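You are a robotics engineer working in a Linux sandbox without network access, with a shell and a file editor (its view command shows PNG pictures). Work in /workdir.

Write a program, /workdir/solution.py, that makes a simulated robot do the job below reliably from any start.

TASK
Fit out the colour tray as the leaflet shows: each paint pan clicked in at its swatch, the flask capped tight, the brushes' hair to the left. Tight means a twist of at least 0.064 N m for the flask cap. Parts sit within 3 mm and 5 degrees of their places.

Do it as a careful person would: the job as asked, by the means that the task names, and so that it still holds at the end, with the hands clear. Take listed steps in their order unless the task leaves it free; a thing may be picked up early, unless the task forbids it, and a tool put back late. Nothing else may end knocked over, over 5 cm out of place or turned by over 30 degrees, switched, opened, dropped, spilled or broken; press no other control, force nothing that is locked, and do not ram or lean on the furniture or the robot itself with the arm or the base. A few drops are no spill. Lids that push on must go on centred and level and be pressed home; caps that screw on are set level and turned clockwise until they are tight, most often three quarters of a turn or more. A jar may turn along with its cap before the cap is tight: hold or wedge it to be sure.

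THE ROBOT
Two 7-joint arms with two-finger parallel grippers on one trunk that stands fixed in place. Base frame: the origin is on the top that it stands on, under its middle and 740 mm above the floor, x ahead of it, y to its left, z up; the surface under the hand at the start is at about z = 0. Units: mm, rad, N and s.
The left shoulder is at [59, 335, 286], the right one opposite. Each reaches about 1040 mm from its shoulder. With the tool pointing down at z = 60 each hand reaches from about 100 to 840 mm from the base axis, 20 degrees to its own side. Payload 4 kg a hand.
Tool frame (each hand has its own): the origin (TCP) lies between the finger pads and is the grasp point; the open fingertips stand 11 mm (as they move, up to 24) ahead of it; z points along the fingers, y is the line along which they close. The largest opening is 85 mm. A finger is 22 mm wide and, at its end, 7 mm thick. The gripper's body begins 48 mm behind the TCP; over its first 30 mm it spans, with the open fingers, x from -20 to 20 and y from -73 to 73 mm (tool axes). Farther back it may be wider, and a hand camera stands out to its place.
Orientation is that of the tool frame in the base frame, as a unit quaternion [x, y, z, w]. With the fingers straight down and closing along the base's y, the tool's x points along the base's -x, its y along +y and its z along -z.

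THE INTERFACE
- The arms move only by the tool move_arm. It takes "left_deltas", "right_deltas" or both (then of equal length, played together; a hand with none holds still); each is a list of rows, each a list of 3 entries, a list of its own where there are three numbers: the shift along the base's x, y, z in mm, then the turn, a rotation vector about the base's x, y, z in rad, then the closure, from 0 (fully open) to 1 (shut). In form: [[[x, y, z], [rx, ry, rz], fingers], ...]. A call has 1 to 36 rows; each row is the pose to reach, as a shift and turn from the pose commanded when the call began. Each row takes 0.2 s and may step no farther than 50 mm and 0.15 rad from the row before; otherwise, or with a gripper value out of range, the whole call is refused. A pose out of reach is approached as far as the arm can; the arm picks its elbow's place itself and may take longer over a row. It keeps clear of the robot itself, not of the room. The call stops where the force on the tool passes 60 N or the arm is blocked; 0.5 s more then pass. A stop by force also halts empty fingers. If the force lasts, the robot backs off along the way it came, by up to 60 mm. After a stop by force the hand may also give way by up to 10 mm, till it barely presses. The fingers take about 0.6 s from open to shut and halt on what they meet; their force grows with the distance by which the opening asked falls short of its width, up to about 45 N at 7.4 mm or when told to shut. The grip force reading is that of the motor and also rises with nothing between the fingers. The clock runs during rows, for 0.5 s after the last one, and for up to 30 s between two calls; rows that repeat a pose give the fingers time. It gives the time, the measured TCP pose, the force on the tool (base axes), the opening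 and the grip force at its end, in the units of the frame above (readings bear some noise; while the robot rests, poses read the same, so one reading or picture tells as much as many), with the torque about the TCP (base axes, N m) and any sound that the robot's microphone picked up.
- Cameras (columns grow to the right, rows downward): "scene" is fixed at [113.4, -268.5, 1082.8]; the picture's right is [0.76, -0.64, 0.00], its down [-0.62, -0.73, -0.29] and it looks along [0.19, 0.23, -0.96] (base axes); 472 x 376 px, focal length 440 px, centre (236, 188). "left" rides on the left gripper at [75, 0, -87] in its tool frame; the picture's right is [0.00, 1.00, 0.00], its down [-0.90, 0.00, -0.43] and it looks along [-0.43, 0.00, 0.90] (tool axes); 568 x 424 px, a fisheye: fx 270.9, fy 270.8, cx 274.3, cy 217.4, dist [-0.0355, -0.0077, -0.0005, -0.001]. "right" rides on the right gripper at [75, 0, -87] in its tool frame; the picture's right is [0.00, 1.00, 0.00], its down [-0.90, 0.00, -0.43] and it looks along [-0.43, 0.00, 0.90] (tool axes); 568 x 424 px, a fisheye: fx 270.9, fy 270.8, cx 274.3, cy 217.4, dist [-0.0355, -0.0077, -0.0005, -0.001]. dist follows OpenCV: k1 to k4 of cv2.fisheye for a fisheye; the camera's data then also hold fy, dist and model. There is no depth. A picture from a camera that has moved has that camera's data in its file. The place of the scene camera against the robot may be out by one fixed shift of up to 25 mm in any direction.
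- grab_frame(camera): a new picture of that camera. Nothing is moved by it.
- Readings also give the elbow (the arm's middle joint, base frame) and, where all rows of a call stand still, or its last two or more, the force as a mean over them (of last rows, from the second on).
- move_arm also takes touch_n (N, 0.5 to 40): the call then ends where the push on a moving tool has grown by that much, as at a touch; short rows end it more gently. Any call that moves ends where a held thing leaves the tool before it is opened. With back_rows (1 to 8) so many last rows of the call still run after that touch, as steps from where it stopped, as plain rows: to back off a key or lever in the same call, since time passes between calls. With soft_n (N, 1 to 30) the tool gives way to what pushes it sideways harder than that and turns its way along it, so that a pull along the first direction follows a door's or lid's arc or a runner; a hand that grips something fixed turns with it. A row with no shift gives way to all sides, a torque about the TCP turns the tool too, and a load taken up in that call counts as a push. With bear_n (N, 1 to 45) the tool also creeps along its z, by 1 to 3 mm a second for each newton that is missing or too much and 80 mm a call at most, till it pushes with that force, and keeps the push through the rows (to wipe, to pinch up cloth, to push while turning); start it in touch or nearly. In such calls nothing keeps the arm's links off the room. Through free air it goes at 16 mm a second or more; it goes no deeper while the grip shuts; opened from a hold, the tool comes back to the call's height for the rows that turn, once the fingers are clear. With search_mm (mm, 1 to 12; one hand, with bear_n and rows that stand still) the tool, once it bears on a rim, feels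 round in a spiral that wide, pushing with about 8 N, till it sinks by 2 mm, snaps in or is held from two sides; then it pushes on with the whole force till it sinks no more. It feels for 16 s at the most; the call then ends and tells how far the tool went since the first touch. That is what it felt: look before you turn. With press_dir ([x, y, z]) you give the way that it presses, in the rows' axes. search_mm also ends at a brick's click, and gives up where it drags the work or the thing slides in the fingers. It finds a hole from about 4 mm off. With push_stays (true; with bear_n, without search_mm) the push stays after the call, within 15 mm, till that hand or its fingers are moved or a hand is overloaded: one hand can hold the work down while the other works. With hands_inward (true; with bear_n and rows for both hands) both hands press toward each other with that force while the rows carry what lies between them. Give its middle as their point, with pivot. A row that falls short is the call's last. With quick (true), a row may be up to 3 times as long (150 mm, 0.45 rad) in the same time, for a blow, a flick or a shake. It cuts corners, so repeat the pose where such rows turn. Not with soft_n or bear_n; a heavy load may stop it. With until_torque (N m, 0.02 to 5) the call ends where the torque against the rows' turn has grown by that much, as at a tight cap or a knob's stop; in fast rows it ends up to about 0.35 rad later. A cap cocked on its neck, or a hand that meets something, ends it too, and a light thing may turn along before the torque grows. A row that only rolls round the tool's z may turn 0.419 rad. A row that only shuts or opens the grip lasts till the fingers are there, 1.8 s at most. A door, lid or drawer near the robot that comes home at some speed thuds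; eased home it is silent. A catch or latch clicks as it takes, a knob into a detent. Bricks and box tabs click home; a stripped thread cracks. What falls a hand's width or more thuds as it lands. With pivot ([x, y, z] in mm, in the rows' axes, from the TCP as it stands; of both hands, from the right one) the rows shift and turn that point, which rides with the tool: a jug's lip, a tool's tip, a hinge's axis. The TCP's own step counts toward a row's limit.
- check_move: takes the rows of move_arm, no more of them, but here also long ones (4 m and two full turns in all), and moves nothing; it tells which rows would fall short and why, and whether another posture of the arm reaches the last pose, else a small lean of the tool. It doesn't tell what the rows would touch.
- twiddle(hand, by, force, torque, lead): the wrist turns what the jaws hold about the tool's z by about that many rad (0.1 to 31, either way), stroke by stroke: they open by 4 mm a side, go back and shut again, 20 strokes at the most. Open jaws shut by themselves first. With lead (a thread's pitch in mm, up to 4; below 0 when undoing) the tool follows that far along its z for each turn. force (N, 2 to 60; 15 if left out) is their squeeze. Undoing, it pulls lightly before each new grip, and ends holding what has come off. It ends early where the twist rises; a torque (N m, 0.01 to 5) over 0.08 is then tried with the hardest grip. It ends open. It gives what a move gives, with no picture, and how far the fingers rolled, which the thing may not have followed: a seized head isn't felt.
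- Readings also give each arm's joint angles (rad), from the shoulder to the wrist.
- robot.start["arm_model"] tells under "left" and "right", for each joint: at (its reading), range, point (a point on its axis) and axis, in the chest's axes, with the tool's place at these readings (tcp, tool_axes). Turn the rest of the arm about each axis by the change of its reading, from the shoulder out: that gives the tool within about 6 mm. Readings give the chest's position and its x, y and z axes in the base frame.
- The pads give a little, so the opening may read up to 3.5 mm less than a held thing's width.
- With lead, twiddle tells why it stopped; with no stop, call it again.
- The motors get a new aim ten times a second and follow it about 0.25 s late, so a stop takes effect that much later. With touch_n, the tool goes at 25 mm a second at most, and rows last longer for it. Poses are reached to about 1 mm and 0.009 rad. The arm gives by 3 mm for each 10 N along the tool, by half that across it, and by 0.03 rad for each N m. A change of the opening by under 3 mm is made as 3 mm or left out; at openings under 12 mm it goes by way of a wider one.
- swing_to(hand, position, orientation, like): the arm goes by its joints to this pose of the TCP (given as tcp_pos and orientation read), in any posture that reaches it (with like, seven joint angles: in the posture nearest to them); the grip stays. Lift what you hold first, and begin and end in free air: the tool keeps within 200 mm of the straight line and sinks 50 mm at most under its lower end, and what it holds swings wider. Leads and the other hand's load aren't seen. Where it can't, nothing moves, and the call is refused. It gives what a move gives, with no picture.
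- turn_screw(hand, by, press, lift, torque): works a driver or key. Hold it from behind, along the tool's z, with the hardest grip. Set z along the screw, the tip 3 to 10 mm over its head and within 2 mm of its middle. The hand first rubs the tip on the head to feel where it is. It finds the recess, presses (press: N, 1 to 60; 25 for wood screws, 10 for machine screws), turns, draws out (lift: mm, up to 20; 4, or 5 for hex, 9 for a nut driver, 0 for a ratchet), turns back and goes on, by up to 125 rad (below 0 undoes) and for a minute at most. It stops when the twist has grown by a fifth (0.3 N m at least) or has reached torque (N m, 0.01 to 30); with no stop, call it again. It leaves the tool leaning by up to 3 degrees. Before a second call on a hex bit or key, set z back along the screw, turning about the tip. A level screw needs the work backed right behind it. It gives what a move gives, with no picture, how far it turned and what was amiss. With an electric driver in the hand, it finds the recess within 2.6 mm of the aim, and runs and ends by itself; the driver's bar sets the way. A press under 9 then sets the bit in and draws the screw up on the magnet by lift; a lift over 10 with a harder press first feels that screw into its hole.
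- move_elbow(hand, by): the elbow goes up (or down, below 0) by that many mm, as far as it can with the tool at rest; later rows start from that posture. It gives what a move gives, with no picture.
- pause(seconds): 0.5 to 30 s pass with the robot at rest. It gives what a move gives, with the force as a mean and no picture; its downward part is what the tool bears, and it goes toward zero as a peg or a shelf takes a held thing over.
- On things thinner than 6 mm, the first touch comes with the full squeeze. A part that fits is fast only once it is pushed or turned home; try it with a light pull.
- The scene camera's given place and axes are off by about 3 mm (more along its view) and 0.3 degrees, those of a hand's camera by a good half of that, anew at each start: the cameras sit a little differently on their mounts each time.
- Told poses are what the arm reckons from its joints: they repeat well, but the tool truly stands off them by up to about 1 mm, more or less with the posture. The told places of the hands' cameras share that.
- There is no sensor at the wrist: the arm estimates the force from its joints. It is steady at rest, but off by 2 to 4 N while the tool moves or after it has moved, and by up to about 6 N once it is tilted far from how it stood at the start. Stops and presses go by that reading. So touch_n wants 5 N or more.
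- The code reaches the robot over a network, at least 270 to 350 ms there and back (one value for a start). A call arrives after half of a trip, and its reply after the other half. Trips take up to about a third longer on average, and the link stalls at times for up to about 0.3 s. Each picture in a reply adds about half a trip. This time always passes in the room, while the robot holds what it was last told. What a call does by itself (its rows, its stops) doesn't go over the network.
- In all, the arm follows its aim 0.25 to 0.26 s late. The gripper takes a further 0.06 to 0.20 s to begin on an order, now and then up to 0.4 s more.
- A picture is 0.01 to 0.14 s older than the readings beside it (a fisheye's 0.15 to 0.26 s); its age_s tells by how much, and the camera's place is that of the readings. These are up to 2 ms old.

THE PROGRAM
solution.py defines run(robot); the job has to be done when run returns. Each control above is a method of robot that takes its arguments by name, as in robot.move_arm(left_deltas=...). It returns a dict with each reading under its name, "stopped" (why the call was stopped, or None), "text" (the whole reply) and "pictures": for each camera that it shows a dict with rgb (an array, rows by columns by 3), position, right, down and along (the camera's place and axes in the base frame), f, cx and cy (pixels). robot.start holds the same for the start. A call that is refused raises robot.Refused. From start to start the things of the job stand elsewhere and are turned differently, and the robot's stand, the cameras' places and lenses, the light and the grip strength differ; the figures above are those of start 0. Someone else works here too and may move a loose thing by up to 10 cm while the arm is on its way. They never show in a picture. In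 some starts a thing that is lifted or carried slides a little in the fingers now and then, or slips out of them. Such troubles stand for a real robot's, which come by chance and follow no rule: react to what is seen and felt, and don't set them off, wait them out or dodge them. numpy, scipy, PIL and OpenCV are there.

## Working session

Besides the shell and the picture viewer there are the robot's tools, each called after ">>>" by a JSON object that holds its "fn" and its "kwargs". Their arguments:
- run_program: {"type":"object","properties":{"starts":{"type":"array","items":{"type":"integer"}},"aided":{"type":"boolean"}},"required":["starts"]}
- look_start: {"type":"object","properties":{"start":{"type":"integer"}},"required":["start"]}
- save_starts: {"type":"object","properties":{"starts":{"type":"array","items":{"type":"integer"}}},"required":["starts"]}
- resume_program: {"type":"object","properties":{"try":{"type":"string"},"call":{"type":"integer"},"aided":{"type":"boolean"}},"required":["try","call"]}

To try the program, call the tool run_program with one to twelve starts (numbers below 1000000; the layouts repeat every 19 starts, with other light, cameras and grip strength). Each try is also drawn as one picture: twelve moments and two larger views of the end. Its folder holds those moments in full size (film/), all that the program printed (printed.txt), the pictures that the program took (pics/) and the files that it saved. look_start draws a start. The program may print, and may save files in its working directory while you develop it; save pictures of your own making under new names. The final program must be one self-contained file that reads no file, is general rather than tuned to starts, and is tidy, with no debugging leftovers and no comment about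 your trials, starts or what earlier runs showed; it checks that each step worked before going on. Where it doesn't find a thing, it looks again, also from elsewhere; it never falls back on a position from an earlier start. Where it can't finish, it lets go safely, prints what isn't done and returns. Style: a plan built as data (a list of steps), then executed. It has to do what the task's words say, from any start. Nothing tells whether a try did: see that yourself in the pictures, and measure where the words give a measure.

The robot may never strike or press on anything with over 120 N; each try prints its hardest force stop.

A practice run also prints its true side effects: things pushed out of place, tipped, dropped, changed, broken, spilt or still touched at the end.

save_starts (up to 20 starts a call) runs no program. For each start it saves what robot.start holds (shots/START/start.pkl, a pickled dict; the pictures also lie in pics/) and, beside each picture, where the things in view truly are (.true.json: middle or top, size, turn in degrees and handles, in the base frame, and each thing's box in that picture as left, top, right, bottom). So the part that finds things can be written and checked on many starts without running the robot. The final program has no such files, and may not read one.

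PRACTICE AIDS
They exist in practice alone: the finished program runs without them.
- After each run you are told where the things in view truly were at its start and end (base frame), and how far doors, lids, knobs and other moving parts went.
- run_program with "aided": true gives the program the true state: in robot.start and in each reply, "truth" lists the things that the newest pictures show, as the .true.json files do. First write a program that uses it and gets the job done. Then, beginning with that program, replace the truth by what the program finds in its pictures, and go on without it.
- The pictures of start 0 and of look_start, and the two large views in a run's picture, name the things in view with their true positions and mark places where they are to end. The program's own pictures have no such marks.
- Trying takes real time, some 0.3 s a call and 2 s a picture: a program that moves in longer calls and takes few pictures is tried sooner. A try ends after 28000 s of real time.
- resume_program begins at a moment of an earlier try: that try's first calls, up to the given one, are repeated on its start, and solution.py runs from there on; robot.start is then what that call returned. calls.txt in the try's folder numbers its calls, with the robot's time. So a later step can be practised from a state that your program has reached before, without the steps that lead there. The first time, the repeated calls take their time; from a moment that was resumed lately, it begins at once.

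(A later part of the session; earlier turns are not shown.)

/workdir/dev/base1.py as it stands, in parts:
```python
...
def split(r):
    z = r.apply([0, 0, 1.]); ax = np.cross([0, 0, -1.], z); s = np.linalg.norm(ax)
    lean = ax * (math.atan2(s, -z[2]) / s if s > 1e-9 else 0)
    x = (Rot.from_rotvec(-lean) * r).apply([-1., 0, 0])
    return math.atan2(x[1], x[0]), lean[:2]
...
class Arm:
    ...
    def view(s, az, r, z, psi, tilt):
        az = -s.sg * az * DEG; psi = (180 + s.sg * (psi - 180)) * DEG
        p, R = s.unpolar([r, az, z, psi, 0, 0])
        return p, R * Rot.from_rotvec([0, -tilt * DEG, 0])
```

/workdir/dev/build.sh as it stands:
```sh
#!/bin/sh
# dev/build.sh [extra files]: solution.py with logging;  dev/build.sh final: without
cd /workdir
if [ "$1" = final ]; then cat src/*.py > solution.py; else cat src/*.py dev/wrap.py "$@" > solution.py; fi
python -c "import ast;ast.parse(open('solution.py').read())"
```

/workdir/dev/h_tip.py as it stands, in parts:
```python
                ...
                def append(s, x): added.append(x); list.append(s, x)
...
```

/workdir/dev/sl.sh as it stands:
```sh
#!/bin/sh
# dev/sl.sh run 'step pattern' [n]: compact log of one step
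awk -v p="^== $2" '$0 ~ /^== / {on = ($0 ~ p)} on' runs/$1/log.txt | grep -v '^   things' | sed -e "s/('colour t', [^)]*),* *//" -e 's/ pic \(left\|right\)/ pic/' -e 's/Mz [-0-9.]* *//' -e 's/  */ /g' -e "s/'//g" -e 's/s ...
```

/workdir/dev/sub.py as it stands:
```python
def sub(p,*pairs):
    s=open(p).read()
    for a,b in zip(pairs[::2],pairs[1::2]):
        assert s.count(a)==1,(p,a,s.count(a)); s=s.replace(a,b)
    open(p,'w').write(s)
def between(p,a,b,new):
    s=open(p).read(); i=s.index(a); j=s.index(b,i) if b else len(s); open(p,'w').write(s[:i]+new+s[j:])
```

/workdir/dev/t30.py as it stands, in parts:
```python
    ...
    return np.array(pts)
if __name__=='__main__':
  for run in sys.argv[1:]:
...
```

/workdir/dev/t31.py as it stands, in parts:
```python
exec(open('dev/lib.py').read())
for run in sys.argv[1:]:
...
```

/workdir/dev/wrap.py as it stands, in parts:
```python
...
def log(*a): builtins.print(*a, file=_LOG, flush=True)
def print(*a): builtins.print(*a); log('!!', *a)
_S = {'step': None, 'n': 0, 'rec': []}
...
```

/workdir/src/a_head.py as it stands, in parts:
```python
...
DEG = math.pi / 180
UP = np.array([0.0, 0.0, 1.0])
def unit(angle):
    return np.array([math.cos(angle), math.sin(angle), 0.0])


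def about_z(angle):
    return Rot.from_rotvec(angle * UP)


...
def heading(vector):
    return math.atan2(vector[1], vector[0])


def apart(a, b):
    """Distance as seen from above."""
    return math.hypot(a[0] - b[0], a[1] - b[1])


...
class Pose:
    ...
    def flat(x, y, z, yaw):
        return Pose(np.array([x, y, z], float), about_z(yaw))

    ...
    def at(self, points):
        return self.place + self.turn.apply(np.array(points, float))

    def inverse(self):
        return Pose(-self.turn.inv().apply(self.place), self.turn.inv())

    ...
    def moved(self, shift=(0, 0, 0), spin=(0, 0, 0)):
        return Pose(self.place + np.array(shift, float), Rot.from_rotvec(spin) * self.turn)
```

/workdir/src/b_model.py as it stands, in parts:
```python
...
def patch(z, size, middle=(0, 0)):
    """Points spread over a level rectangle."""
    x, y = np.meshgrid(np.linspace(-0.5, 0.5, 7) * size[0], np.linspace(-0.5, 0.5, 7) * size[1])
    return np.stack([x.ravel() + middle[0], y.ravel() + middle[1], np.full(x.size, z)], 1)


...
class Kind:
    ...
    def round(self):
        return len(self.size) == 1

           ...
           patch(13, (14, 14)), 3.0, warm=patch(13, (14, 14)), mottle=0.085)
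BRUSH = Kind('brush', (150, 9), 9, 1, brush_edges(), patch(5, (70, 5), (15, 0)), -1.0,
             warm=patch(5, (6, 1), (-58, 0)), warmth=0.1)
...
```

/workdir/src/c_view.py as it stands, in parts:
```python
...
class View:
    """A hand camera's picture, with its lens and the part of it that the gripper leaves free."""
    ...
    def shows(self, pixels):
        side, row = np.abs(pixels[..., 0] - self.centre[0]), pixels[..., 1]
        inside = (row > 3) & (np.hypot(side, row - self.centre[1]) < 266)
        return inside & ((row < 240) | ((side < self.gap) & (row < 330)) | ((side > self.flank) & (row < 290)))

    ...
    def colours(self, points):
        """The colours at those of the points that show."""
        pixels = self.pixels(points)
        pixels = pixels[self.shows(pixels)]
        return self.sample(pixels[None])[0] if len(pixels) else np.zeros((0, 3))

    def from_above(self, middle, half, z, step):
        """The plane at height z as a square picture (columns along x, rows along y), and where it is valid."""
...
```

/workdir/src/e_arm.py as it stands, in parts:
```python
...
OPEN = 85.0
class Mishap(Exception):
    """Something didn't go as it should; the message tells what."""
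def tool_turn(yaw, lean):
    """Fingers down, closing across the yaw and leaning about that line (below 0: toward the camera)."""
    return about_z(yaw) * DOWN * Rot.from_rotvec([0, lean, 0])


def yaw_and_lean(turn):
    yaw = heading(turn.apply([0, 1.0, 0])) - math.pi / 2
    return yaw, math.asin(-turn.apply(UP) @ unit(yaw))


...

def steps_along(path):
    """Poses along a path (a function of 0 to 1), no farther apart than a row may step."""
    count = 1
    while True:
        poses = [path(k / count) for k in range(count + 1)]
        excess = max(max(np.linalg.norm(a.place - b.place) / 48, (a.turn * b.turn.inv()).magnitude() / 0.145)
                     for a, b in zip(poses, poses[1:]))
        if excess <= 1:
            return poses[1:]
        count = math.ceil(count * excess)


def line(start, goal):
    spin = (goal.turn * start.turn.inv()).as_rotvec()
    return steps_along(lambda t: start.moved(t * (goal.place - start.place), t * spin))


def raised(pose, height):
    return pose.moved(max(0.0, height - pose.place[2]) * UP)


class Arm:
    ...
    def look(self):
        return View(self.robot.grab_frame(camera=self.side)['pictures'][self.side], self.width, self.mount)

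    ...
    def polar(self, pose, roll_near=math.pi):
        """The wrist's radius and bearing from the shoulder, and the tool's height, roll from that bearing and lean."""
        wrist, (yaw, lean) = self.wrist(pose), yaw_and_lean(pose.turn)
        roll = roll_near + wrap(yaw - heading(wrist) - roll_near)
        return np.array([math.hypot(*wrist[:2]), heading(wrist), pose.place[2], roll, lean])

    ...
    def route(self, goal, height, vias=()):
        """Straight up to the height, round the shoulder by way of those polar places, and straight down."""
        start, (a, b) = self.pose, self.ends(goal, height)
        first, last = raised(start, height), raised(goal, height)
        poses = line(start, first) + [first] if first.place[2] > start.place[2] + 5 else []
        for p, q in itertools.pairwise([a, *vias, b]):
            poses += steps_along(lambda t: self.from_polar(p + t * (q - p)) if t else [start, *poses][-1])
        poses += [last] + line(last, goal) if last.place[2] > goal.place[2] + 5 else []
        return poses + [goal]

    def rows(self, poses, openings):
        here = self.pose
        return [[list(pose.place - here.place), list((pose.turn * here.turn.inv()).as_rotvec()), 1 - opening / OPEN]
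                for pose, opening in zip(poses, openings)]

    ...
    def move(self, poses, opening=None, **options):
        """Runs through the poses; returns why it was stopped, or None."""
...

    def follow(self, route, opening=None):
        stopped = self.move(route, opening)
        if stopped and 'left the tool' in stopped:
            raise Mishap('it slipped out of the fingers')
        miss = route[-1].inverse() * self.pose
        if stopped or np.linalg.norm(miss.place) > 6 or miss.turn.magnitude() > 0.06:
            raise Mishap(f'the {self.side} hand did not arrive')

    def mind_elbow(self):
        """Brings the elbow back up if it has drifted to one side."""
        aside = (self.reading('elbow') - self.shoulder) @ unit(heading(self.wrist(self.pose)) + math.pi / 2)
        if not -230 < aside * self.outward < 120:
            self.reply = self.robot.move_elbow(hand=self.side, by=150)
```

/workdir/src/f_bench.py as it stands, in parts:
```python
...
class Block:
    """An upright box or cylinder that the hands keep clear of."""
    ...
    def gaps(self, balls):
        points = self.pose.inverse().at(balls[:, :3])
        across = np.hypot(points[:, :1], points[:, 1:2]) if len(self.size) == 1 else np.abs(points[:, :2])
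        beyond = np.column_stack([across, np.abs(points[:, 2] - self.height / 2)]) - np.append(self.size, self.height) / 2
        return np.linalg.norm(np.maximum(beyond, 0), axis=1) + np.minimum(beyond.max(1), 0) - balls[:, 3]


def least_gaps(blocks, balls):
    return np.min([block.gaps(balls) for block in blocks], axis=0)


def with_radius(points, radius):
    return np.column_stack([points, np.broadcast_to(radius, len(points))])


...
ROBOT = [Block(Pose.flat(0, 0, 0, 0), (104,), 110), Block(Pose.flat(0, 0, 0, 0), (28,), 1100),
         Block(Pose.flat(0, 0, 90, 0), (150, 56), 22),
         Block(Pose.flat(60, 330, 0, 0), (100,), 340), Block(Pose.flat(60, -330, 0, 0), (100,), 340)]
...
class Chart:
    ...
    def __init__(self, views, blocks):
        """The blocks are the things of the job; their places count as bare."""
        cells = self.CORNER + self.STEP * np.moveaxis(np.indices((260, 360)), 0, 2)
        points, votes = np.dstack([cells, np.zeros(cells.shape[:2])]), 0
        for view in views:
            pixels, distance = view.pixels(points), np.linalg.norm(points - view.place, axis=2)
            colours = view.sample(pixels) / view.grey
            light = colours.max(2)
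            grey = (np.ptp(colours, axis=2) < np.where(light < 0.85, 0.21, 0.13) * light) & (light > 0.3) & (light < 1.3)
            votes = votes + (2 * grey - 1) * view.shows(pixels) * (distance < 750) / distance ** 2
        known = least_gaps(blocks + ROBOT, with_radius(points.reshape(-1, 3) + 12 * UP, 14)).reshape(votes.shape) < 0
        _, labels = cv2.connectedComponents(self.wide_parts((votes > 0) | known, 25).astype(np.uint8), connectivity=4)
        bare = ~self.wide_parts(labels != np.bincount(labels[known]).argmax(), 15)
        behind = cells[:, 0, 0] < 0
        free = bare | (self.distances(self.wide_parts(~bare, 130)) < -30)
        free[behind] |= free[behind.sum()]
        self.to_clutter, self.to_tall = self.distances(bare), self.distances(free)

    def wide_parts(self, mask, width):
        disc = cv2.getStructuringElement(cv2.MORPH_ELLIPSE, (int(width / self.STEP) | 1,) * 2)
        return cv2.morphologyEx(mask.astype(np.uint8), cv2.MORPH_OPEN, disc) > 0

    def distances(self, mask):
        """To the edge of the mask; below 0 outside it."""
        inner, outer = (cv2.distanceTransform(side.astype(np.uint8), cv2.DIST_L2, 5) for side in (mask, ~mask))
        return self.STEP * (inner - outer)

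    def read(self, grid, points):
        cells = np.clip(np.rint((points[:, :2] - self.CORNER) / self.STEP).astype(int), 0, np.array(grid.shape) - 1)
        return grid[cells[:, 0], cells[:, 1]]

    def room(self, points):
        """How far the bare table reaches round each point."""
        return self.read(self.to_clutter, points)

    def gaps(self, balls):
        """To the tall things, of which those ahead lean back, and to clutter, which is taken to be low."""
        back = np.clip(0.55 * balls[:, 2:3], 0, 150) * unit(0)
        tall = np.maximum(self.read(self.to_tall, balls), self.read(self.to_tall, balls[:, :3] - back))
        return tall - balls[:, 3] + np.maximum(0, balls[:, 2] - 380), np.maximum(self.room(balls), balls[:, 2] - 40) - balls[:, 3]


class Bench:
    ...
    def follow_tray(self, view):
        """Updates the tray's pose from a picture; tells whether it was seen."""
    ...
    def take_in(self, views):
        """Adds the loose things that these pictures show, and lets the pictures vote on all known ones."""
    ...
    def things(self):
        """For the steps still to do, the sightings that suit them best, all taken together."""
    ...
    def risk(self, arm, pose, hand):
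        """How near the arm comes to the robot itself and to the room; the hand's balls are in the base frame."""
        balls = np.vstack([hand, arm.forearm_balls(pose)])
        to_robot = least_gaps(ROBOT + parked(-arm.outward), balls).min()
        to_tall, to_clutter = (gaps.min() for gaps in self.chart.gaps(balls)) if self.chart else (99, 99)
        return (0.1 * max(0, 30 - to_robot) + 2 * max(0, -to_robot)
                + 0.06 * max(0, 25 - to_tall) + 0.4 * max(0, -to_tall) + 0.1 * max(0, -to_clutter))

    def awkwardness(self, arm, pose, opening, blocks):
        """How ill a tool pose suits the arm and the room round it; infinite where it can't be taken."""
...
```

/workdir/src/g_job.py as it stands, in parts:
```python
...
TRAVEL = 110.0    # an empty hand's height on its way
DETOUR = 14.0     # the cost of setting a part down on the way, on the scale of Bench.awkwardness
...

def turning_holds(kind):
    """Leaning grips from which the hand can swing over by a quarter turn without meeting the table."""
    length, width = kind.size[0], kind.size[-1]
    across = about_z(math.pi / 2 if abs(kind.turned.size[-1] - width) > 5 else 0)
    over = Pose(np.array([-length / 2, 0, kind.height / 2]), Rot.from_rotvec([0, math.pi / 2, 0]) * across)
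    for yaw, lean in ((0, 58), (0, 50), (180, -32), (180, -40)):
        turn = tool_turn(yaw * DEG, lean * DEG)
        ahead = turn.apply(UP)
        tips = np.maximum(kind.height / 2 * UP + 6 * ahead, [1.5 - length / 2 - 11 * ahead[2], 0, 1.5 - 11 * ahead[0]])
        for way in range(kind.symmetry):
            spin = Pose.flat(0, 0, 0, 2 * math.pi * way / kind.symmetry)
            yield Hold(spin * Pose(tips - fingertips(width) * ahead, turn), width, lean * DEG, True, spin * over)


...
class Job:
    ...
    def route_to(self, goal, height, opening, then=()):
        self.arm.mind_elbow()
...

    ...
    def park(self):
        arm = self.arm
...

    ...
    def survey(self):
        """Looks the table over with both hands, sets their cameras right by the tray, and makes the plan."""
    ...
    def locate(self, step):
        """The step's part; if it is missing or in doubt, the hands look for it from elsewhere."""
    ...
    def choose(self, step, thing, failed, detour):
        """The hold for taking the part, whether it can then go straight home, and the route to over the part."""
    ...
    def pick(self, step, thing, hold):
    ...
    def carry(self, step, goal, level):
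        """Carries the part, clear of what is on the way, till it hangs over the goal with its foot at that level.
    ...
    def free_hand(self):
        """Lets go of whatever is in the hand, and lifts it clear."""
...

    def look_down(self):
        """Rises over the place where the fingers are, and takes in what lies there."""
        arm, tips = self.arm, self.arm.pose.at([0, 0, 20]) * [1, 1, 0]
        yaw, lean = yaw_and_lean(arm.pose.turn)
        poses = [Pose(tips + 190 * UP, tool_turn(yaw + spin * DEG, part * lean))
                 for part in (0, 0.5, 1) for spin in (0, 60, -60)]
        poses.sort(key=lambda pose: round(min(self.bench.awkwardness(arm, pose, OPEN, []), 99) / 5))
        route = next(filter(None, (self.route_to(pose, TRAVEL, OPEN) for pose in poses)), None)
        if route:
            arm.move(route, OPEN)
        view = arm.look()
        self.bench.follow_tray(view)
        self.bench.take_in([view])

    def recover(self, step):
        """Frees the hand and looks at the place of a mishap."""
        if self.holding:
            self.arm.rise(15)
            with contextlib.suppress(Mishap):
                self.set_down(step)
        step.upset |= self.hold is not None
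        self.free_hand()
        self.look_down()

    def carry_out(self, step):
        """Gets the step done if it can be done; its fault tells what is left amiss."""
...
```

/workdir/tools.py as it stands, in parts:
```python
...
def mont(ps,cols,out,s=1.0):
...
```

```bash
cd /workdir && cat dev/sub.py
python - <<'E'
exec(open('dev/sub.py').read())
sub('src/f_bench.py',"""            light = colours.max(2)
            grey = (np.ptp(colours, axis=2) < np.where(light < 0.85, 0.21, 0.13) * light) & (light > 0.3) & (light < 1.3)
            votes = votes + (2 * grey - 1) * view.shows(pixels) * (distance < 750) / distance ** 2
        known = least_gaps(blocks + ROBOT, with_radius(points.reshape(-1, 3) + 12 * UP, 14)).reshape(votes.shape) < 0
        _, labels = cv2.connectedComponents(self.wide_parts((votes > 0) | known, 25).astype(np.uint8), connectivity=4)
""","""            light, spread = colours.max(2), np.ptp(colours, axis=2)
            tests = np.array([(spread < np.where(light < 0.85, 0.21, 0.13) * light) & (light > 0.3) & (light < 1.3),
                              spread > 0.33 * light])
            votes = votes + (2 * tests - 1) * view.shows(pixels) * (distance < 750) / distance ** 2
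        grey, coloured = votes > 0
        known = least_gaps(blocks + ROBOT, with_radius(points.reshape(-1, 3) + 12 * UP, 14)).reshape(grey.shape) < 0
        _, labels = cv2.connectedComponents(self.wide_parts(grey | known, 25).astype(np.uint8), connectivity=4)
""","""        self.to_clutter, self.to_tall = self.distances(bare), self.distances(free)
""","""        solid = self.wide_parts(coloured & ~bare & (cells[..., 0] > 60), 15)
        self.to_doubt, self.to_clutter, self.to_tall = map(self.distances, (bare, ~solid, free))
""","""        return self.read(self.to_clutter, points)
""","""        return self.read(self.to_doubt, points)
""",'''        """To the tall things, of which those ahead lean back, and to clutter, which is taken to be low."""
''','''        """To the tall things, of which those ahead lean back, and to clutter, which is taken to be a hand high."""
''',"""        return tall - balls[:, 3] + np.maximum(0, balls[:, 2] - 380), np.maximum(self.room(balls), balls[:, 2] - 40) - balls[:, 3]
""","""        clutter = np.maximum(self.read(self.to_clutter, balls), balls[:, 2] - 105)
        return tall - balls[:, 3] + np.maximum(0, balls[:, 2] - 380), clutter - balls[:, 3]
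""","+ 0.1 * max(0, -to_clutter))","+ 0.2 * max(0, 10 - to_clutter))")
sub('src/e_arm.py','''def steps_along(path):
    """Poses along a path (a function of 0 to 1), no farther apart than a row may step."""''','''def steps_along(path, stride=48):
    """Poses along a path (a function of 0 to 1), no farther apart than a row may step."""''',"b.place) / 48,","b.place) / stride,",
"""        poses = line(start, first) + [first] if""","""        stride = 30 if self.opening < self.width - 2 else 48    # gently with a load
        poses = line(start, first) + [first] if""","else [start, *poses][-1])","else [start, *poses][-1], stride)")
between('src/e_arm.py',"    def follow(self, route","        miss = route[-1]",'''    def follow(self, route, opening=None):
        """Runs through the poses or raises a Mishap; in stages where it leans, since that swings the elbow aside."""
        def stage_of(pose):
            return int(abs(yaw_and_lean(pose.turn)[1] - lean) / (26 * DEG))

        lean, stopped = yaw_and_lean(self.pose.turn)[1], None
        for stage, poses in itertools.groupby(route, stage_of):
            if stage and not stopped:
                self.mind_elbow(inward=110, outward=50)
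            stopped = stopped or self.move(list(poses), opening)
        if stopped and 'left the tool' in stopped:
            raise Mishap('it slipped out of the fingers')
''')
sub('src/e_arm.py',"    def mind_elbow(self):","    def mind_elbow(self, inward=230, outward=90):","if not -230 < aside * self.outward < 120:","if not -inward < aside * self.outward < outward:")
between('src/g_job.py',"def turning_holds(kind):","        turn = tool_turn(yaw * DEG",'''def turning_holds(kind):
    """Leaning grips from which the hand can swing the part over its foot's edge, till it settles by itself."""
    length, width = kind.size[0], kind.size[-1]
    across = about_z(math.pi / 2 if abs(kind.turned.size[-1] - width) > 5 else 0)
    hinge = Pose(np.array([-length / 2, 0, 0]), Rot.from_rotvec([0, 74 * DEG, 0]))
    over = hinge * Pose(np.array([-kind.height / 2, 0, 0]), across)
    for yaw, lean in ((0, 42), (0, 36), (180, -32), (180, -38)):
''')
between('src/g_job.py',"    def look_down(self):","    def recover(self",'''    def look_at(self, place, offset=(0, 0, 0)):
        """A list of the one view of a place from over it, so far to one side, or an empty one."""
        arm, eye, ways = self.arm, place * [1, 1, 0] + offset + 260 * UP, []
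        for spin, spare in itertools.product(np.radians(range(-135, 181, 45)), np.radians([-8, 4, 16])):
            yaw = yaw_and_lean(arm.pose.turn)[0] + spin
            turn = tool_turn(yaw, spare + math.atan2(unit(yaw) @ offset, eye[2]))
            pose = Pose(eye - turn.apply([75, 0, -87]), turn)
            roll = abs(arm.polar(pose)[3] - arm.polar(arm.pose)[3])
            ways.append((self.bench.awkwardness(arm, pose, OPEN, []) + roll + 8 * abs(spare - 4 * DEG), pose))
        for cost, pose in sorted(ways, key=lambda way: way[0])[:4]:
            route = self.route_to(pose, TRAVEL, OPEN) if cost < 15 else None
            if route:
                arm.follow(route, OPEN)
                return [arm.look()]
        return []

    def look_down(self):
        """Rises over the place where the fingers are, and takes in what lies there."""
        views = self.look_at(self.arm.pose.at([0, 0, 20])) or [self.arm.look()]
        self.bench.follow_tray(views[0])
        self.bench.take_in(views)

''')
sub('src/b_model.py',"patch(5, (70, 5), (15, 0)), -1.0,","patch(5, (70, 5), (15, 0)), 0.5,")
E
cat > dev/h_drop.py <<'E'

_real_run = _run
def _drop(job, name, where, yaw, records):
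    b = job.bench; step = next(s for s in b.plan if s.name == name); _S['step'] = step; log('==', name, 'cpu 0')
    try:
        thing = job.locate(step)
        hold, direct, route = job.choose(step, thing, [], DETOUR)
        job.arm.follow(route, hold.opening); job.pick(step, thing, hold); arm = job.arm
        if isinstance(where[0], str): target = b.things()[next(s for s in b.plan if s.name == where[0])].pose.at([*where[1:], 0])
        elif len(where) == 3: target = np.array(where, float)
        else: target = b.tray.at([*where, 0])
        way = unit(heading(target - thing.pose.place)); part = arm.pose * job.held
        goals = [Pose.flat(*(target - 35 * way)[:2], 0, part.yaw + a * DEG) for a in range(0, 360, 40)]
        goals.sort(key=lambda g: min(99, b.awkwardness(arm, raised(g * job.held.inverse(), 70), 40, [])) + abs(arm.polar(g * job.held.inverse())[3] - arm.polar(arm.pose)[3] - yaw * DEG))
        if not any(job.carry(step, g, 42) for g in goals[:3]): raise Mishap('no way')
        here = arm.pose; poses = [here.moved(d * way) for d in (25, 50, 60)]
        arm.reply = arm.robot.move_arm(**{f'{arm.side}_deltas': arm.rows(poses, [arm.opening, hold.opening, hold.opening])}); arm.opening = hold.opening
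    except Mishap as m:
        print(name, m); target = job.arm.pose.place
        if job.hold is None: job.free_hand(); return
    job.hold = None; job.free_hand(); arm = job.arm; b.plan.remove(step)
    pics = []
    for offset in [np.zeros(3)] + [80 * unit(a * DEG) for a in (45, 135, 225, 315)]:
        try:
            if job.look_at(target, offset): pics.append(dict(pic=_S['pic'], truth=_S['truth']))
        except Mishap as m: print(name, m)
    records.append(dict(name=name, target=target, pics=pics, mount=arm.mount, tray=(b.tray.place, b.tray.yaw), filled=b.filled,
                        blocks=[(k.pose.place, k.pose.yaw, k.size, k.height) for k in b.blocks()]))
    _pickle.dump(records, open('drops.pkl', 'wb'))
def _run(robot):
    import os; print(os.getcwd())
    key = round(robot.start['left_tcp_pos'][0]), round(robot.start['left_tcp_pos'][1])
    if key not in CASES: return _real_run(robot)
    job = Job(robot); job.survey(); b = job.bench; records = []
    for step in b.plan[:3]:
        try: job.carry_out(step)
        except Mishap as m: print(m); job.free_hand()
    for case in CASES[key]: _drop(job, *case, records)
    job.park()
E
python - <<'E'
import pickle
for n in (4,7,9,13): print(n, pickle.load(open(f'/workdir/shots/{n}/start.pkl','rb'))['left_tcp_pos'])
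E
ls shots; (timeout 500 python dev/t19.py 0 1 2 4 > v/o1.txt &  timeout 500 python dev/t19.py 5 9 12 13 > v/o2.txt; wait); cat v/o1.txt v/o2.txt
```

```text
def sub(p,*pairs):
    s=open(p).read()
    for a,b in zip(pairs[::2],pairs[1::2]):
        assert s.count(a)==1,(p,a,s.count(a)); s=s.replace(a,b)
    open(p,'w').write(s)
def between(p,a,b,new):
    s=open(p).read(); i=s.index(a); j=s.index(b,i) if b else len(s); open(p,'w').write(s[:i]+new+s[j:])
4 [536.3, 92.0, 302.0]
7 [469.8, 273.6, 251.1]
9 [419.0, 189.8, 298.2]
13 [461.6, 287.6, 271.2]
0
1
10
11
12
13
14
15
16
17
18
2
3
4
5
6
7
8
9
0 7s+14s rows 1051 orange(120,162)r | red pa(510,105)r | pink p(262,130)r | blue p(108,108)r | teal p(238,248)r | eraser(181,-158)l | front (146,-269)r 29°->(340,-280) | front (340,-280)r | flask(258,-341)r 16°->(340,-400) | flask(340,-400)r | flask (191,-343)r 23°->(340,-340) | flask (340,-340)r
1 9s+18s rows 1158 via | via | orange(23,255)l 36° aw2.5->(340,320) | orange(340,320)l | pink p(274,269)r aw1.6 | RISK3.5@[413 414  52] | RISK2.6@[413 414  69] | purple(413,414)l aw3.4 | blue p(136,169)r | buff p(206,188)r | grey p(188,226)r aw2.8 | black (324,241)r | back c(218,-211)l | flask (107,-223)r 29°->(180,-80) | flask (180,-80)r
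2 10s+17s rows 1101 via | RISK16.3@[299 626  52] | via | RISK9.8@[299 626  69] | orange?(299,626)l aw21.3 | RISK11.6@[429 538  52] | RISK10.8@[429 538  69] | purple(429,538)l aw14.0 | blue p(103,165)r aw2.5 | teal p(235,454)l 16°->(320,440) | teal p(320,440)l | buff p(184,341)l 29°->(320,420) | buff p(320,420)l | grey p?(134,403)l 29°->(320,420) | via | grey p?(320,420)l | eraser(410,-105)l | flask (119,-157)l | red br(523,118)l | blue b(486,117)l
4 8s+11s rows 890 orange(107,88)l aw3.1 | eraser(125,-210)l 16°->(140,-140) | eraser(140,-140)l | flask (217,-399)r 16°->(320,-420) | flask (320,-420)r
5 8s+24s rows 1264 via | via | RISK21.3@[ 34 232  73] | orange(-10,280)l 36°->(360,280) | orange(360,280)l | RISK2.7@[ 96 177 110] | RISK2.7@[ 96 177  76] | pink p(96,177)r aw4.9 | via | blue p(156,178)r | teal p(217,229)r | green (240,286)r aw2.8 | buff p(229,167)r | umber (286,289)r aw2.0 | grey p(166,267)r 16°->(220,200) | grey p(220,200)r | black (353,159)r | RISK12.3@[ 198 -252  110] | RISK12.3@[ 198 -252   69] | eraser(198,-252)l aw13.1 | mixing(295,-338)r aw2.7 | back c(150,-457)r 36°->(320,-420) | back c(320,-420)r | via | flask(12,-109)r 23° aw2.9->(340,-260) | flask(340,-260)r | flask (184,-388)r 23°->(320,-420) | flask (320,-420)r
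9 9s+14s rows 1222 orange(42,100)r 16° aw2.5->(160,120) | orange(160,120)r | red pa(503,70)r | pink p(321,207)r | via | blue p(100,36)l 36°->(180,-20) | blue p(180,-20)l | eraser(176,-126)l | mixing(195,-475)r 16°->(340,-460) | mixing(340,-460)r | flask(270,-361)r 8°->(340,-360) | flask(340,-360)r | RISK2.9@[ 223 -288  110] | RISK2.9@[ 223 -288   65] | flask (223,-288)l aw4.5 | red br(515,-103)l aw2.5
12 11s+38s rows 1410 via | via | orange(0,216)l 23°->(400,300) | orange(400,300)l | pink p(168,124)r | via | via | RISK7.0@[154 210 110] | RISK7.0@[154 210  76] | teal p(154,210)r aw7.0 | via | via | grey p(28,120)l 36°->(300,180) | grey p(300,180)l | via | via | mixing(132,-493)r 36°->(340,160) | mixing(340,160)l | via | via | front (484,-340)r 8°->(360,120) | front (360,120)l | via | flask(-26,-105)r aw2.1 | via | via | flask (20,-231)r 29°->(340,-320) | flask (340,-320)r
13 7s+7s rows 1136 orange(102,262)l 36°->(380,280) | orange(380,280)l | pink p(258,303)r aw2.1 | RISK6.0@[ 87 142  52] | RISK3.9@[ 87 142  76] | blue p(87,142)r aw5.2 | teal p(316,347)l aw1.6 | grey p(234,368)l 29°->(340,340) | grey p(340,340)l | eraser(284,-356)r 8°->(520,-240) | eraser(520,-240)r | front (377,-359)r aw3.4 | flask(93,-43)r aw12.2 | flask (221,-220)l | red br(507,18)l | blue b(467,14)l
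```

```bash
cd /workdir && cat >> dev/h_drop.py <<'E'
CASES = {(536, 92): [('purple pan', (-10, 28), 20), ('blue pan', (-112, 52), 30), ('teal pan', (-160, -30), 0), ('green pan', ('buff pan', 6, 8), 40),
                     ('eraser', (25, -55), 0), ('mixing tile', (170, -45), 0), ('back cup', (88, 35), 0), ('flask', (-40, -98), 0),
                     ('flask cap', (-75, 5), 0), ('red brush', (450, -250, 0), 0), ('blue brush', (0, 105), 60)],
         (419, 190): [('pink pan', (160, 20), 20), ('purple pan', (-90, -60), 30), ('teal pan', (-40, 97), 0), ('umber pan', ('grey pan', -9, 4), 40), ('black pan', (90, -60), 10),
                      ('eraser', (-158, 50), 30), ('mixing tile', (-20, 10), 30), ('back cup', (-161, -40), 0), ('flask', (100, 30), 0),
                      ('flask cap', (300, -300, 0), 0), ('blue brush', (450, 200, 0), 0)]}
E
dev/build.sh dev/h_drop.py
```

```text
(no output)
```

>>> {"fn": "run_program", "kwargs": {"starts": [4,9], "aided": true}}

```text
start 4: the program ran to its end; ended at 504 s after 413 calls; force stops 0; side effects: none; picture: runs/020_start4/film.png
truly, at the start (base frame, mm): colour tray middle [346.0, -140.0, 17.0], turned -91.0 degrees; square water flask middle [325.0, -355.0, 26.0], turned -96.0 degrees; brass dipper cup middle [490.0, -262.0, 14.0], turned -28.0 degrees; brass dipper cup middle [372.0, -415.0, 14.0], turned 60.0 degrees; putty eraser middle [126.0, -210.0, 8.0], turned 89.0 degrees; china mixing tile middle [455.0, -402.0, 8.0], turned 76.0 degrees; red pocket brush middle [519.0, -130.0, 16.0], turned -90.0 degrees; blue pocket brush middle [482.0, -130.0, 16.0], turned -90.0 degrees; yellow paint pan middle [259.0, 50.0, 6.0], turned -95.0 degrees; orange paint pan middle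 [107.0, 89.0, 6.0], turned -27.0 degrees; red paint pan middle [514.0, 77.0, 6.0], turned -71.0 degrees; pink paint pan middle [373.0, 137.0, 6.0], turned -111.0 degrees; purple paint pan middle [486.0, 176.0, 6.0], turned -47.0 degrees; blue paint pan middle [190.0, -23.0, 6.0], turned -90.0 degrees; teal paint pan middle [327.0, 185.0, 6.0], turned 110.0 degrees; green paint pan middle [436.0, 109.0, 6.0], turned -99.0 degrees
truly, at the end (base frame, mm): colour tray middle [346.0, -140.0, 17.0], turned -91.0 degrees; square water flask middle [324.0, -357.0, 26.0], turned -98.0 degrees; brass dipper cup middle [490.0, -262.0, 14.0], turned -28.0 degrees; brass dipper cup middle [381.0, -227.0, 33.0], turned 102.0 degrees; putty eraser middle [299.0, -163.0, 27.0], turned 129.0 degrees; china mixing tile middle [367.0, -298.0, 25.0], turned 67.0 degrees; red pocket brush middle [449.0, -250.0, 5.0], turned -90.0 degrees; blue pocket brush middle [442.0, -151.0, 23.0], turned -8.0 degrees; yellow paint pan middle [404.0, -9.0, 20.0], turned -91.0 degrees; orange paint pan middle [403.0, -38.0, 20.0], turned 89.0 degrees; red paint pan middle [402.0, -67.0, 20.0], turned -91.0 degrees; pink paint pan middle [373.0, 137.0, 6.0], turned -111.0 degrees; purple paint pan middle [372.0, -126.0, 25.0], turned -51.0 degrees; blue paint pan middle [400.0, -30.0, 31.0], turned -53.0 degrees; teal paint pan middle [272.0, 38.0, 6.0], turned -41.0 degrees; green paint pan middle [284.0, 114.0, 6.0], turned -15.0 degrees
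/workdir/runs/020_start4
mixing tile the right hand did not arrive
flask it is not where it was seen

start 9: the program ran to its end; ended at 484 s after 331 calls; force stops 0; side effects: none; picture: runs/020_start9/film.png
truly, at the start (base frame, mm): colour tray middle [340.0, -95.0, 17.0], turned 89.0 degrees; square water flask middle [270.0, -363.0, 26.0], turned -39.0 degrees; brass dipper cup middle [379.0, -337.0, 14.0], turned -96.0 degrees; brass dipper cup middle [457.0, -430.0, 14.0], turned -49.0 degrees; putty eraser middle [176.0, -128.0, 8.0], turned 68.0 degrees; china mixing tile middle [194.0, -478.0, 8.0], turned 159.0 degrees; red pocket brush middle [515.0, -105.0, 16.0], turned -93.0 degrees; blue pocket brush middle [478.0, -103.0, 16.0], turned -93.0 degrees; yellow paint pan middle [492.0, 132.0, 6.0], turned -58.0 degrees; orange paint pan middle [42.0, 99.0, 6.0], turned -46.0 degrees; red paint pan middle [506.0, 68.0, 6.0], turned -69.0 degrees; pink paint pan middle [323.0, 205.0, 6.0], turned -118.0 degrees; purple paint pan middle [465.0, 247.0, 6.0], turned 152.0 degrees; blue paint pan middle [99.0, 34.0, 6.0], turned -26.0 degrees; teal paint pan middle [363.0, 163.0, 6.0], turned 85.0 degrees; green paint pan middle [548.0, 164.0, 6.0], turned -74.0 degrees
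truly, at the end (base frame, mm): colour tray middle [340.0, -95.0, 17.0], turned 89.0 degrees; square water flask middle [308.0, 0.0, 45.0], turned 41.0 degrees; brass dipper cup middle [379.0, -337.0, 14.0], turned -96.0 degrees; brass dipper cup middle [377.0, -300.0, 17.0], turned -4.0 degrees; putty eraser middle [176.0, -127.0, 8.0], turned 69.0 degrees; china mixing tile middle [326.0, -118.0, 27.0], turned -82.0 degrees; red pocket brush middle [515.0, -105.0, 16.0], turned -93.0 degrees; blue pocket brush middle [449.0, 208.0, 5.0], turned -53.0 degrees; yellow paint pan middle [283.0, -226.0, 20.0], turned -91.0 degrees; orange paint pan middle [284.0, -197.0, 20.0], turned 90.0 degrees; red paint pan middle [284.0, -168.0, 20.0], turned -90.0 degrees; pink paint pan middle [351.0, 117.0, 6.0], turned -158.0 degrees; purple paint pan middle [408.0, -139.0, 25.0], turned -55.0 degrees; blue paint pan middle [99.0, 34.0, 6.0], turned -26.0 degrees; teal paint pan middle [215.0, -141.0, 10.0], turned 116.0 degrees; green paint pan middle [548.0, 164.0, 6.0], turned -74.0 degrees
/workdir/runs/020_start9
eraser the fingers met something on the way down
```

```bash
cd /workdir; W=170 dev/sl.sh 020_start4 'mixing' 14; W=170 dev/sl.sh 020_start4 'flask cpu' 8;  W=170 dev/sl.sh 020_start9 'eraser' 10; cat > dev/t32.py <<'E'
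exec(open('dev/lib.py').read())
def drops(run):
    R=pickle.load(open(f'runs/{run}/drops.pkl','rb'))
    for r in R:
        r['views']=[View(p['pic'],85,r['mount']) for p in r['pics']]
        r['tray']=Pose.flat(*r['tray'][0],r['tray'][1]); r['blocks']=[Block(Pose.flat(*p,y),s,h) for p,y,s,h in r['blocks']]
        key=r['name'].split()[0] if 'pan' in r['name'] or 'brush' in r['name'] else r['name'].split()[-1]
        tr=[t for p in r['pics'] for t in p['truth'] if key in t['name'] and ('brush' in t['name'])==('brush' in r['name'])]
        r['truth']=min(tr,key=lambda t:apart(t['centre'],r['target'])) if tr else None; r['run']=run
    return R
if __name__=='__main__':
  ims=[]
  for run in sys.argv[1:]:
    for r in drops(run):
        t=r['truth']; print(run[-1],r['name'],len(r['views']),r['target'].astype(int),t and (t['centre'],t['tilt']),[tuple(v.place.astype(int)-r['target'].astype(int)) for v in r['views']][:0])
        if r['views']:
            im=r['views'][0].from_above(r['target'],90,20,0.65)[0][::-1,::-1,::-1].transpose(1,0,2).astype(np.uint8).copy(); cv2.putText(im,run[-1]+' '+r['name'],(5,15),0,.5,(0,255,255),1); ims.append(im)
  mont(ims,7,'v/a.png',1.0)
E
python dev/t32.py 020_start4 020_start9
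```

```text
== mixing tile cpu 0
#236 288.7 l 16 [369.2 329.9 520.4] [-216.4 0. ] w 85.1 F [ 1.9 -2.2 1.8] q [ 19 2 21 64 0 113 37]
 take [ 454.4 -402.3 0. ] 76.3 (100, 48) q1.04 2 right w 48 lean 0 direct
#238 292.6 r 13 [ 454.4 -403. 53.2] [-103.6 -0.2] w 64.2 F [-0.3 -0.1 0.9] q [ 1 35 17 114 -18 32 104]
#239 pic [(china mi, [455.0, -402.0, 8.0], 76.0, 0)]
 sight ([ 454.7 -402.2 0. ] 76.2, share 0.95, array([ 1., 0., 25.]))
#240 295.1 r 2 {touch_n: 12} [ 454.7 -400.9 27.7] [-103.6 0. ] w 63.8 F [ 0.2 -0.4 0.6] q [ 0 38 15 115 -19 29 105]
#241 297.0 r 1 [ 454.8 -400.9 28.1] [-103.6 0.1] w 47.9 F [ 0.3 -0.1 0.5] q [ 0 38 15 115 -19 28 105]
#243 300.7 r 12 [ 328.9 -325.8 77.2] [-103.6 -0.5] w 47.9 F [-1.5 2.3 20.3] q [ 15 21 18 137 -15 22 92]
!! mixing tile the right hand did not arrive
#244 303.8 r 2 [ 328.6 -326.9 105.6] [-103.8 0.1] w 59.3 F [ 0.2 -1.7 -0.9] q [ 17 16 21 135 -11 29 89]
#245 304.9 r 1 [ 328.7 -326.6 109.6] [-103.6 0.1] w 59.3 F [-1. -2.1 -1.9] q [ 17 15 21 135 -11 30 88]
#247 306.8 r 3 [ 311.9 -392.5 168.2] [-104.1 4.1] w 85.1 F [-0.1 0. -0.6] q [ 4 5 25 131 -9 44 103]
#248 pic [(china mi, [333.0, -327.0, 49.0], 70.0, 28)]
== flask cpu 0
#291 362.2 r move_elbow0 {hand: right, by: 150} [ 377.4 -213.8 192.3] [-230. -13.1] w 85.1 F [ 0. -0.4 -0.5] [right hand out of reach, approached as far as the arm can: r
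 take [ 324.8 -355.4 0. ] 83.1 (34, 34) q0.77 2 right w 34 lean 0 direct
#293 365.2 r 9 [ 324.1 -355.3 92.9] [-186.9 -0. ] w 50.2 F [ 0.6 -1.7 0.4] q [139 -21 141 137 28 28 -28]
#294 pic [(square w, [324.0, -356.0, 26.0], -96.0, 0)]
 sight None
!! flask it is not where it was seen
#295 366.9 r 1 [ 324. -355. 109.8] [-186.9 0.1] w 50.2 F [-0.4 -1.5 -2.7] q [135 -18 137 136 24 31 -24]
== eraser cpu 0
 take [ 176.6 -126.6 0. ] 68.6 (22, 34) q1.04 4 left w 34 lean 0 direct
#204 314.3 l 11 [ 175.8 -126.6 56.2] [68.7 0.1] w 50.0 F [-1.7 -0.4 0.4] q [ 78 39 5 100 -5 39 40]
#205 pic [(putty er, [176.0, -127.0, 8.0], 69.0, 0)]
 sight ([ 176.5 -127.4 0. ] 69.1, share 0.77, array([-9., -5., 13.]))
#206 317.3 l 2 {touch_n: 12} [ 180.2 -129.8 39.1] [69.5 0.6] w 50.0 F [-3. 0.4 3.6] row 2: touch q [ 79 41 5 101 -5 35 39]
!! eraser the fingers met something on the way down
#207 318.6 l 2 [ 180.8 -129. 109.6] [69.4 0.7] w 50.0 F [-1.9 -0.2 1.3] q [78 34 5 98 -3 46 38]
4 purple pan 5 [ 375 -130    0] ([373.0, -127.0, 25.0], 0) []
4 blue pan 5 [401 -29   0] ([400.0, -30.0, 31.0], 0) []
4 teal pan 5 [320  20   0] ([272.0, 38.0, 6.0], 0) []
4 green pan 5 [319  79   0] ([284.0, 114.0, 6.0], 0) []
4 eraser 5 [ 291 -163    0] ([299.0, -163.0, 27.0], 0) []
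4 mixing tile 5 [ 328 -325   77] ([333.0, -327.0, 49.0], 28) []
4 back cup 5 [ 379 -228    0] ([381.0, -227.0, 33.0], 0) []
4 flask cap 5 [353 -65   0] None []
4 red brush 5 [ 450 -250    0] ([449.0, -250.0, 5.0], 10) []
4 blue brush 5 [ 451 -142    0] ([442.0, -151.0, 23.0], 62) []
9 pink pan 5 [319  64   0] ([351.0, 117.0, 6.0], 0) []
9 purple pan 5 [ 398 -186    0] ([408.0, -139.0, 25.0], 180) []
9 teal pan 5 [ 241 -135    0] ([214.0, -140.0, 10.0], 90) []
9 umber pan 5 [162  35   0] None []
9 black pan 5 [399  -6   0] None []
9 mixing tile 5 [ 328 -115    0] ([326.0, -118.0, 27.0], 0) []
9 back cup 5 [ 377 -257    0] ([377.0, -300.0, 17.0], 84) []
9 flask 5 [309   4   0] ([308.0, 0.0, 45.0], 0) []
9 flask cap 4 [ 300 -300    0] None []
9 blue brush 5 [450 200   0] ([449.0, 208.0, 5.0], 11) []
```

View /workdir/v/a.png

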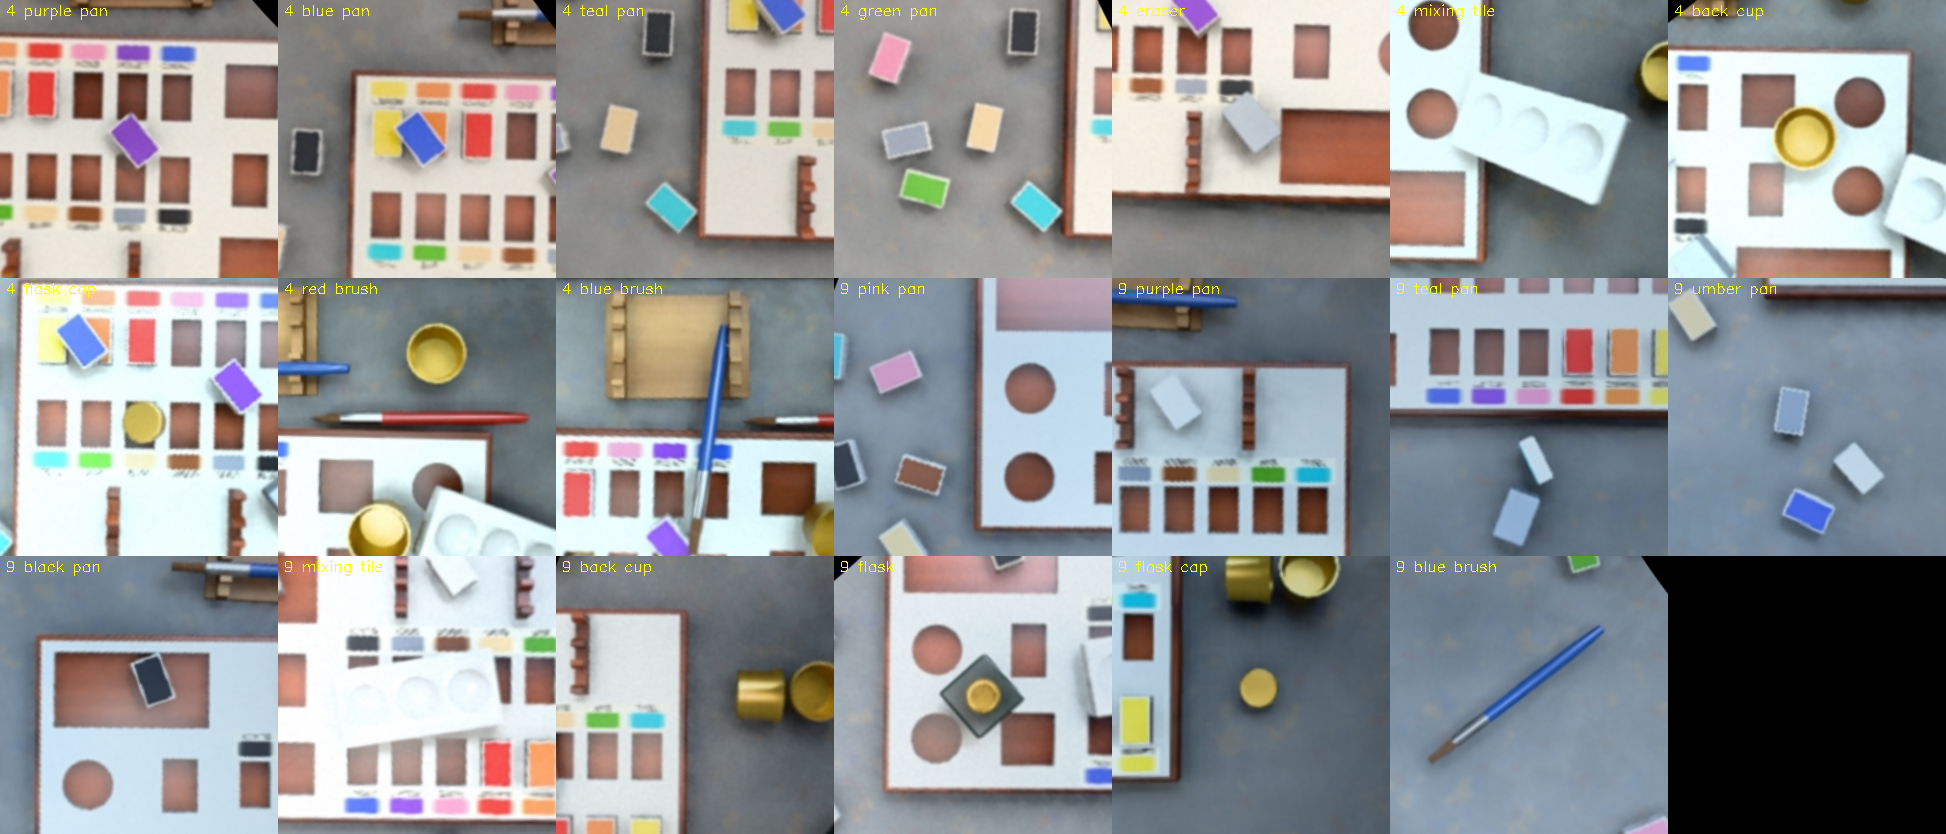

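```bash
cd /workdir && grep -E "^#(28[5-9]|29[0-9]|30[0-9]|31[0-9]|32[0-9]) .* q " runs/020_start4/log.txt | sed -e 's/ w .* q / q /' -e "s/{.*}//" | cut -c1-110 | head -16; cat > dev/t33.py <<'E'
__name__='x'
exec(open('dev/t32.py').read())
cv2.setNumThreads(1)
def blur(a,s): return cv2.GaussianBlur(a.astype(np.float32),(0,0),s)
def relief(views,middle,blocks,half=120,step=1.5):
    levels=np.arange(-2,72,2.); scores=[]
    for z in levels:
        total=energy=count=0
        for view in views:
            image,valid,points=view.from_above(middle,half,z,step)
            image=np.log(image+25); valid=cv2.erode(valid.astype(np.uint8),np.ones((5,5)))
            detail=(blur(image,0.6)-blur(image,2))*valid[...,None]
            total=total+detail; energy=energy+(detail**2).sum(2); count=count+valid
        scores.append(blur((total**2).sum(2)-energy,1.7)/(blur(np.maximum(count-1,2)*energy,1.7)+0.006))
    scores=np.array(scores); known=np.zeros(points.shape[:2])
    for b in blocks:
        near=b.gaps(with_radius(points.reshape(-1,3)*[1,1,0]+b.pose.place[2]*UP,5)).reshape(known.shape)<0
        known=np.maximum(known,near*(b.pose.place[2]+b.height))
    over=levels[:,None,None]>known+3
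    hi=np.where(over,scores,0).max(0); lo=np.where(over,0,scores).max(0); zs=levels[np.where(over,scores,0).argmax(0)]
    return hi,lo,zs,points,known
ims=[]
for run in sys.argv[1:]:
    for r in drops(run):
        t=time.process_time(); hi,lo,zs,points,known=relief(r['views'],r['target'],r['blocks']+ROBOT); t=time.process_time()-t
        im=r['views'][0].from_above(r['target'],120,20,1.5)[0][...,::-1].astype(np.uint8)//2
        m=(hi>0.55)&(hi>lo+0.2)
        col=cv2.applyColorMap(np.clip(zs*4,0,255).astype(np.uint8),cv2.COLORMAP_JET); im[m]=col[m]
        im=cv2.resize(im[::-1,::-1].transpose(1,0,2).copy(),None,fx=1.7,fy=1.7,interpolation=cv2.INTER_NEAREST); cv2.putText(im,run[-1]+' '+r['name']+' %.1f'%t,(5,15),0,.5,(0,255,255),1); ims.append(im)
mont(ims,7,'v/a.png',1.0)
E
timeout 500 python dev/t33.py 020_start4 020_start9
```

```text
#286 356.7 r 12  [ 277.3 -230.7  170. ] [-230.     2.4] q [133  -2 108 135   7  42 -80]
#289 359.3 r 4  [ 377.6 -214.   192. ] [-230.   -13.1] q [141 -28 116 112  15  59 -81]
#291 362.2 r move_elbow0  [ 377.4 -213.8  192.3] [-230.   -13.1] q [160 -19 147 112  -1  57 -61]
#293 365.2 r 9  [ 324.1 -355.3   92.9] [-186.9   -0. ] q [139 -21 141 137  28  28 -28]
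#295 366.9 r 1  [ 324.  -355.   109.8] [-186.9    0.1] q [135 -18 137 136  24  31 -24]
#297 369.9 r 7  [ 223.  -402.1   54.9] [-202.5  -16.1] q [129 -30 150 140  28  31 -26]
#299 372.5 r 2  [ 222.2 -401.6   27.1] [-202.5  -16. ] q [134 -35 156 141  34  25 -31]
#300 374.4 r 1  [ 222.2 -401.5   27. ] [-202.5  -16. ] q [134 -35 156 141  34  25 -31]
#307 382.9 r 18  [347.2 -95.6  69.1] [-162.6  -16.2] q [175 -57 116 105  44  66 -60]
#308 384.4 r 3  [360.4 -64.6  69.4] [-162.7  -15.8] q [175 -78  91 100  63  90 -77]
#309 385.6 r 1  [360.5 -64.3 110. ] [-162.7  -15.7] q [175 -74  88  98  58  92 -76]
#310 387.1 r move_elbow0  [360.4 -64.3 109.7] [-162.7  -15.8] q [175 -66  97  98  52  84 -70]
#312 389.2 r 4  [287.8 -85.9 168.2] [-162.7    3.8] q [169 -47  86 123  54  70 -91]
#314 392.0 r move_elbow0  [287.8 -85.7 168.4] [-162.7    3.7] q [174 -23 113 123  32  48 -63]
#320 396.3 r move_elbow0  [287.9 -85.9 168.3] [-162.7    3.7] q [174 -23 113 123  32  48 -63]
#326 400.4 r move_elbow0  [287.9 -85.9 168.3] [-162.7    3.7] q [174 -23 113 123  32  48 -63]Traceback (most recent call last):
  File "/workdir/dev/t33.py", line 2, in <module>
    exec(open('dev/t32.py').read())
    ~~~~^^^^^^^^^^^^^^^^^^^^^^^^^^^
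  File "<string>", line 1, in <module>
  File "<string>", line 3, in <module>
  File "/workdir/src/b_model.py", line 59, in <module>
    @dataclass(eq=False)
     ~~~~~~~~~^^^^^^^^^^
    return _process_class(cls, init, repr, eq, order, unsafe_hash,
                          frozen, match_args, kw_only, slots,
                          weakref_slot)
    and _is_type(type, cls, dataclasses, dataclasses.KW_ONLY,
        ~~~~~~~~^^^^^^^^^^^^^^^^^^^^^^^^^^^^^^^^^^^^^^^^^^^^^
                 _is_kw_only))):
                 ^^^^^^^^^^^^
    ns = sys.modules.get(cls.__module__).__dict__
         ^^^^^^^^^^^^^^^^^^^^^^^^^^^^^^^^^^^^^^^^
AttributeError: 'NoneType' object has no attribute '__dict__'. Did you mean: '__dir__'?
```

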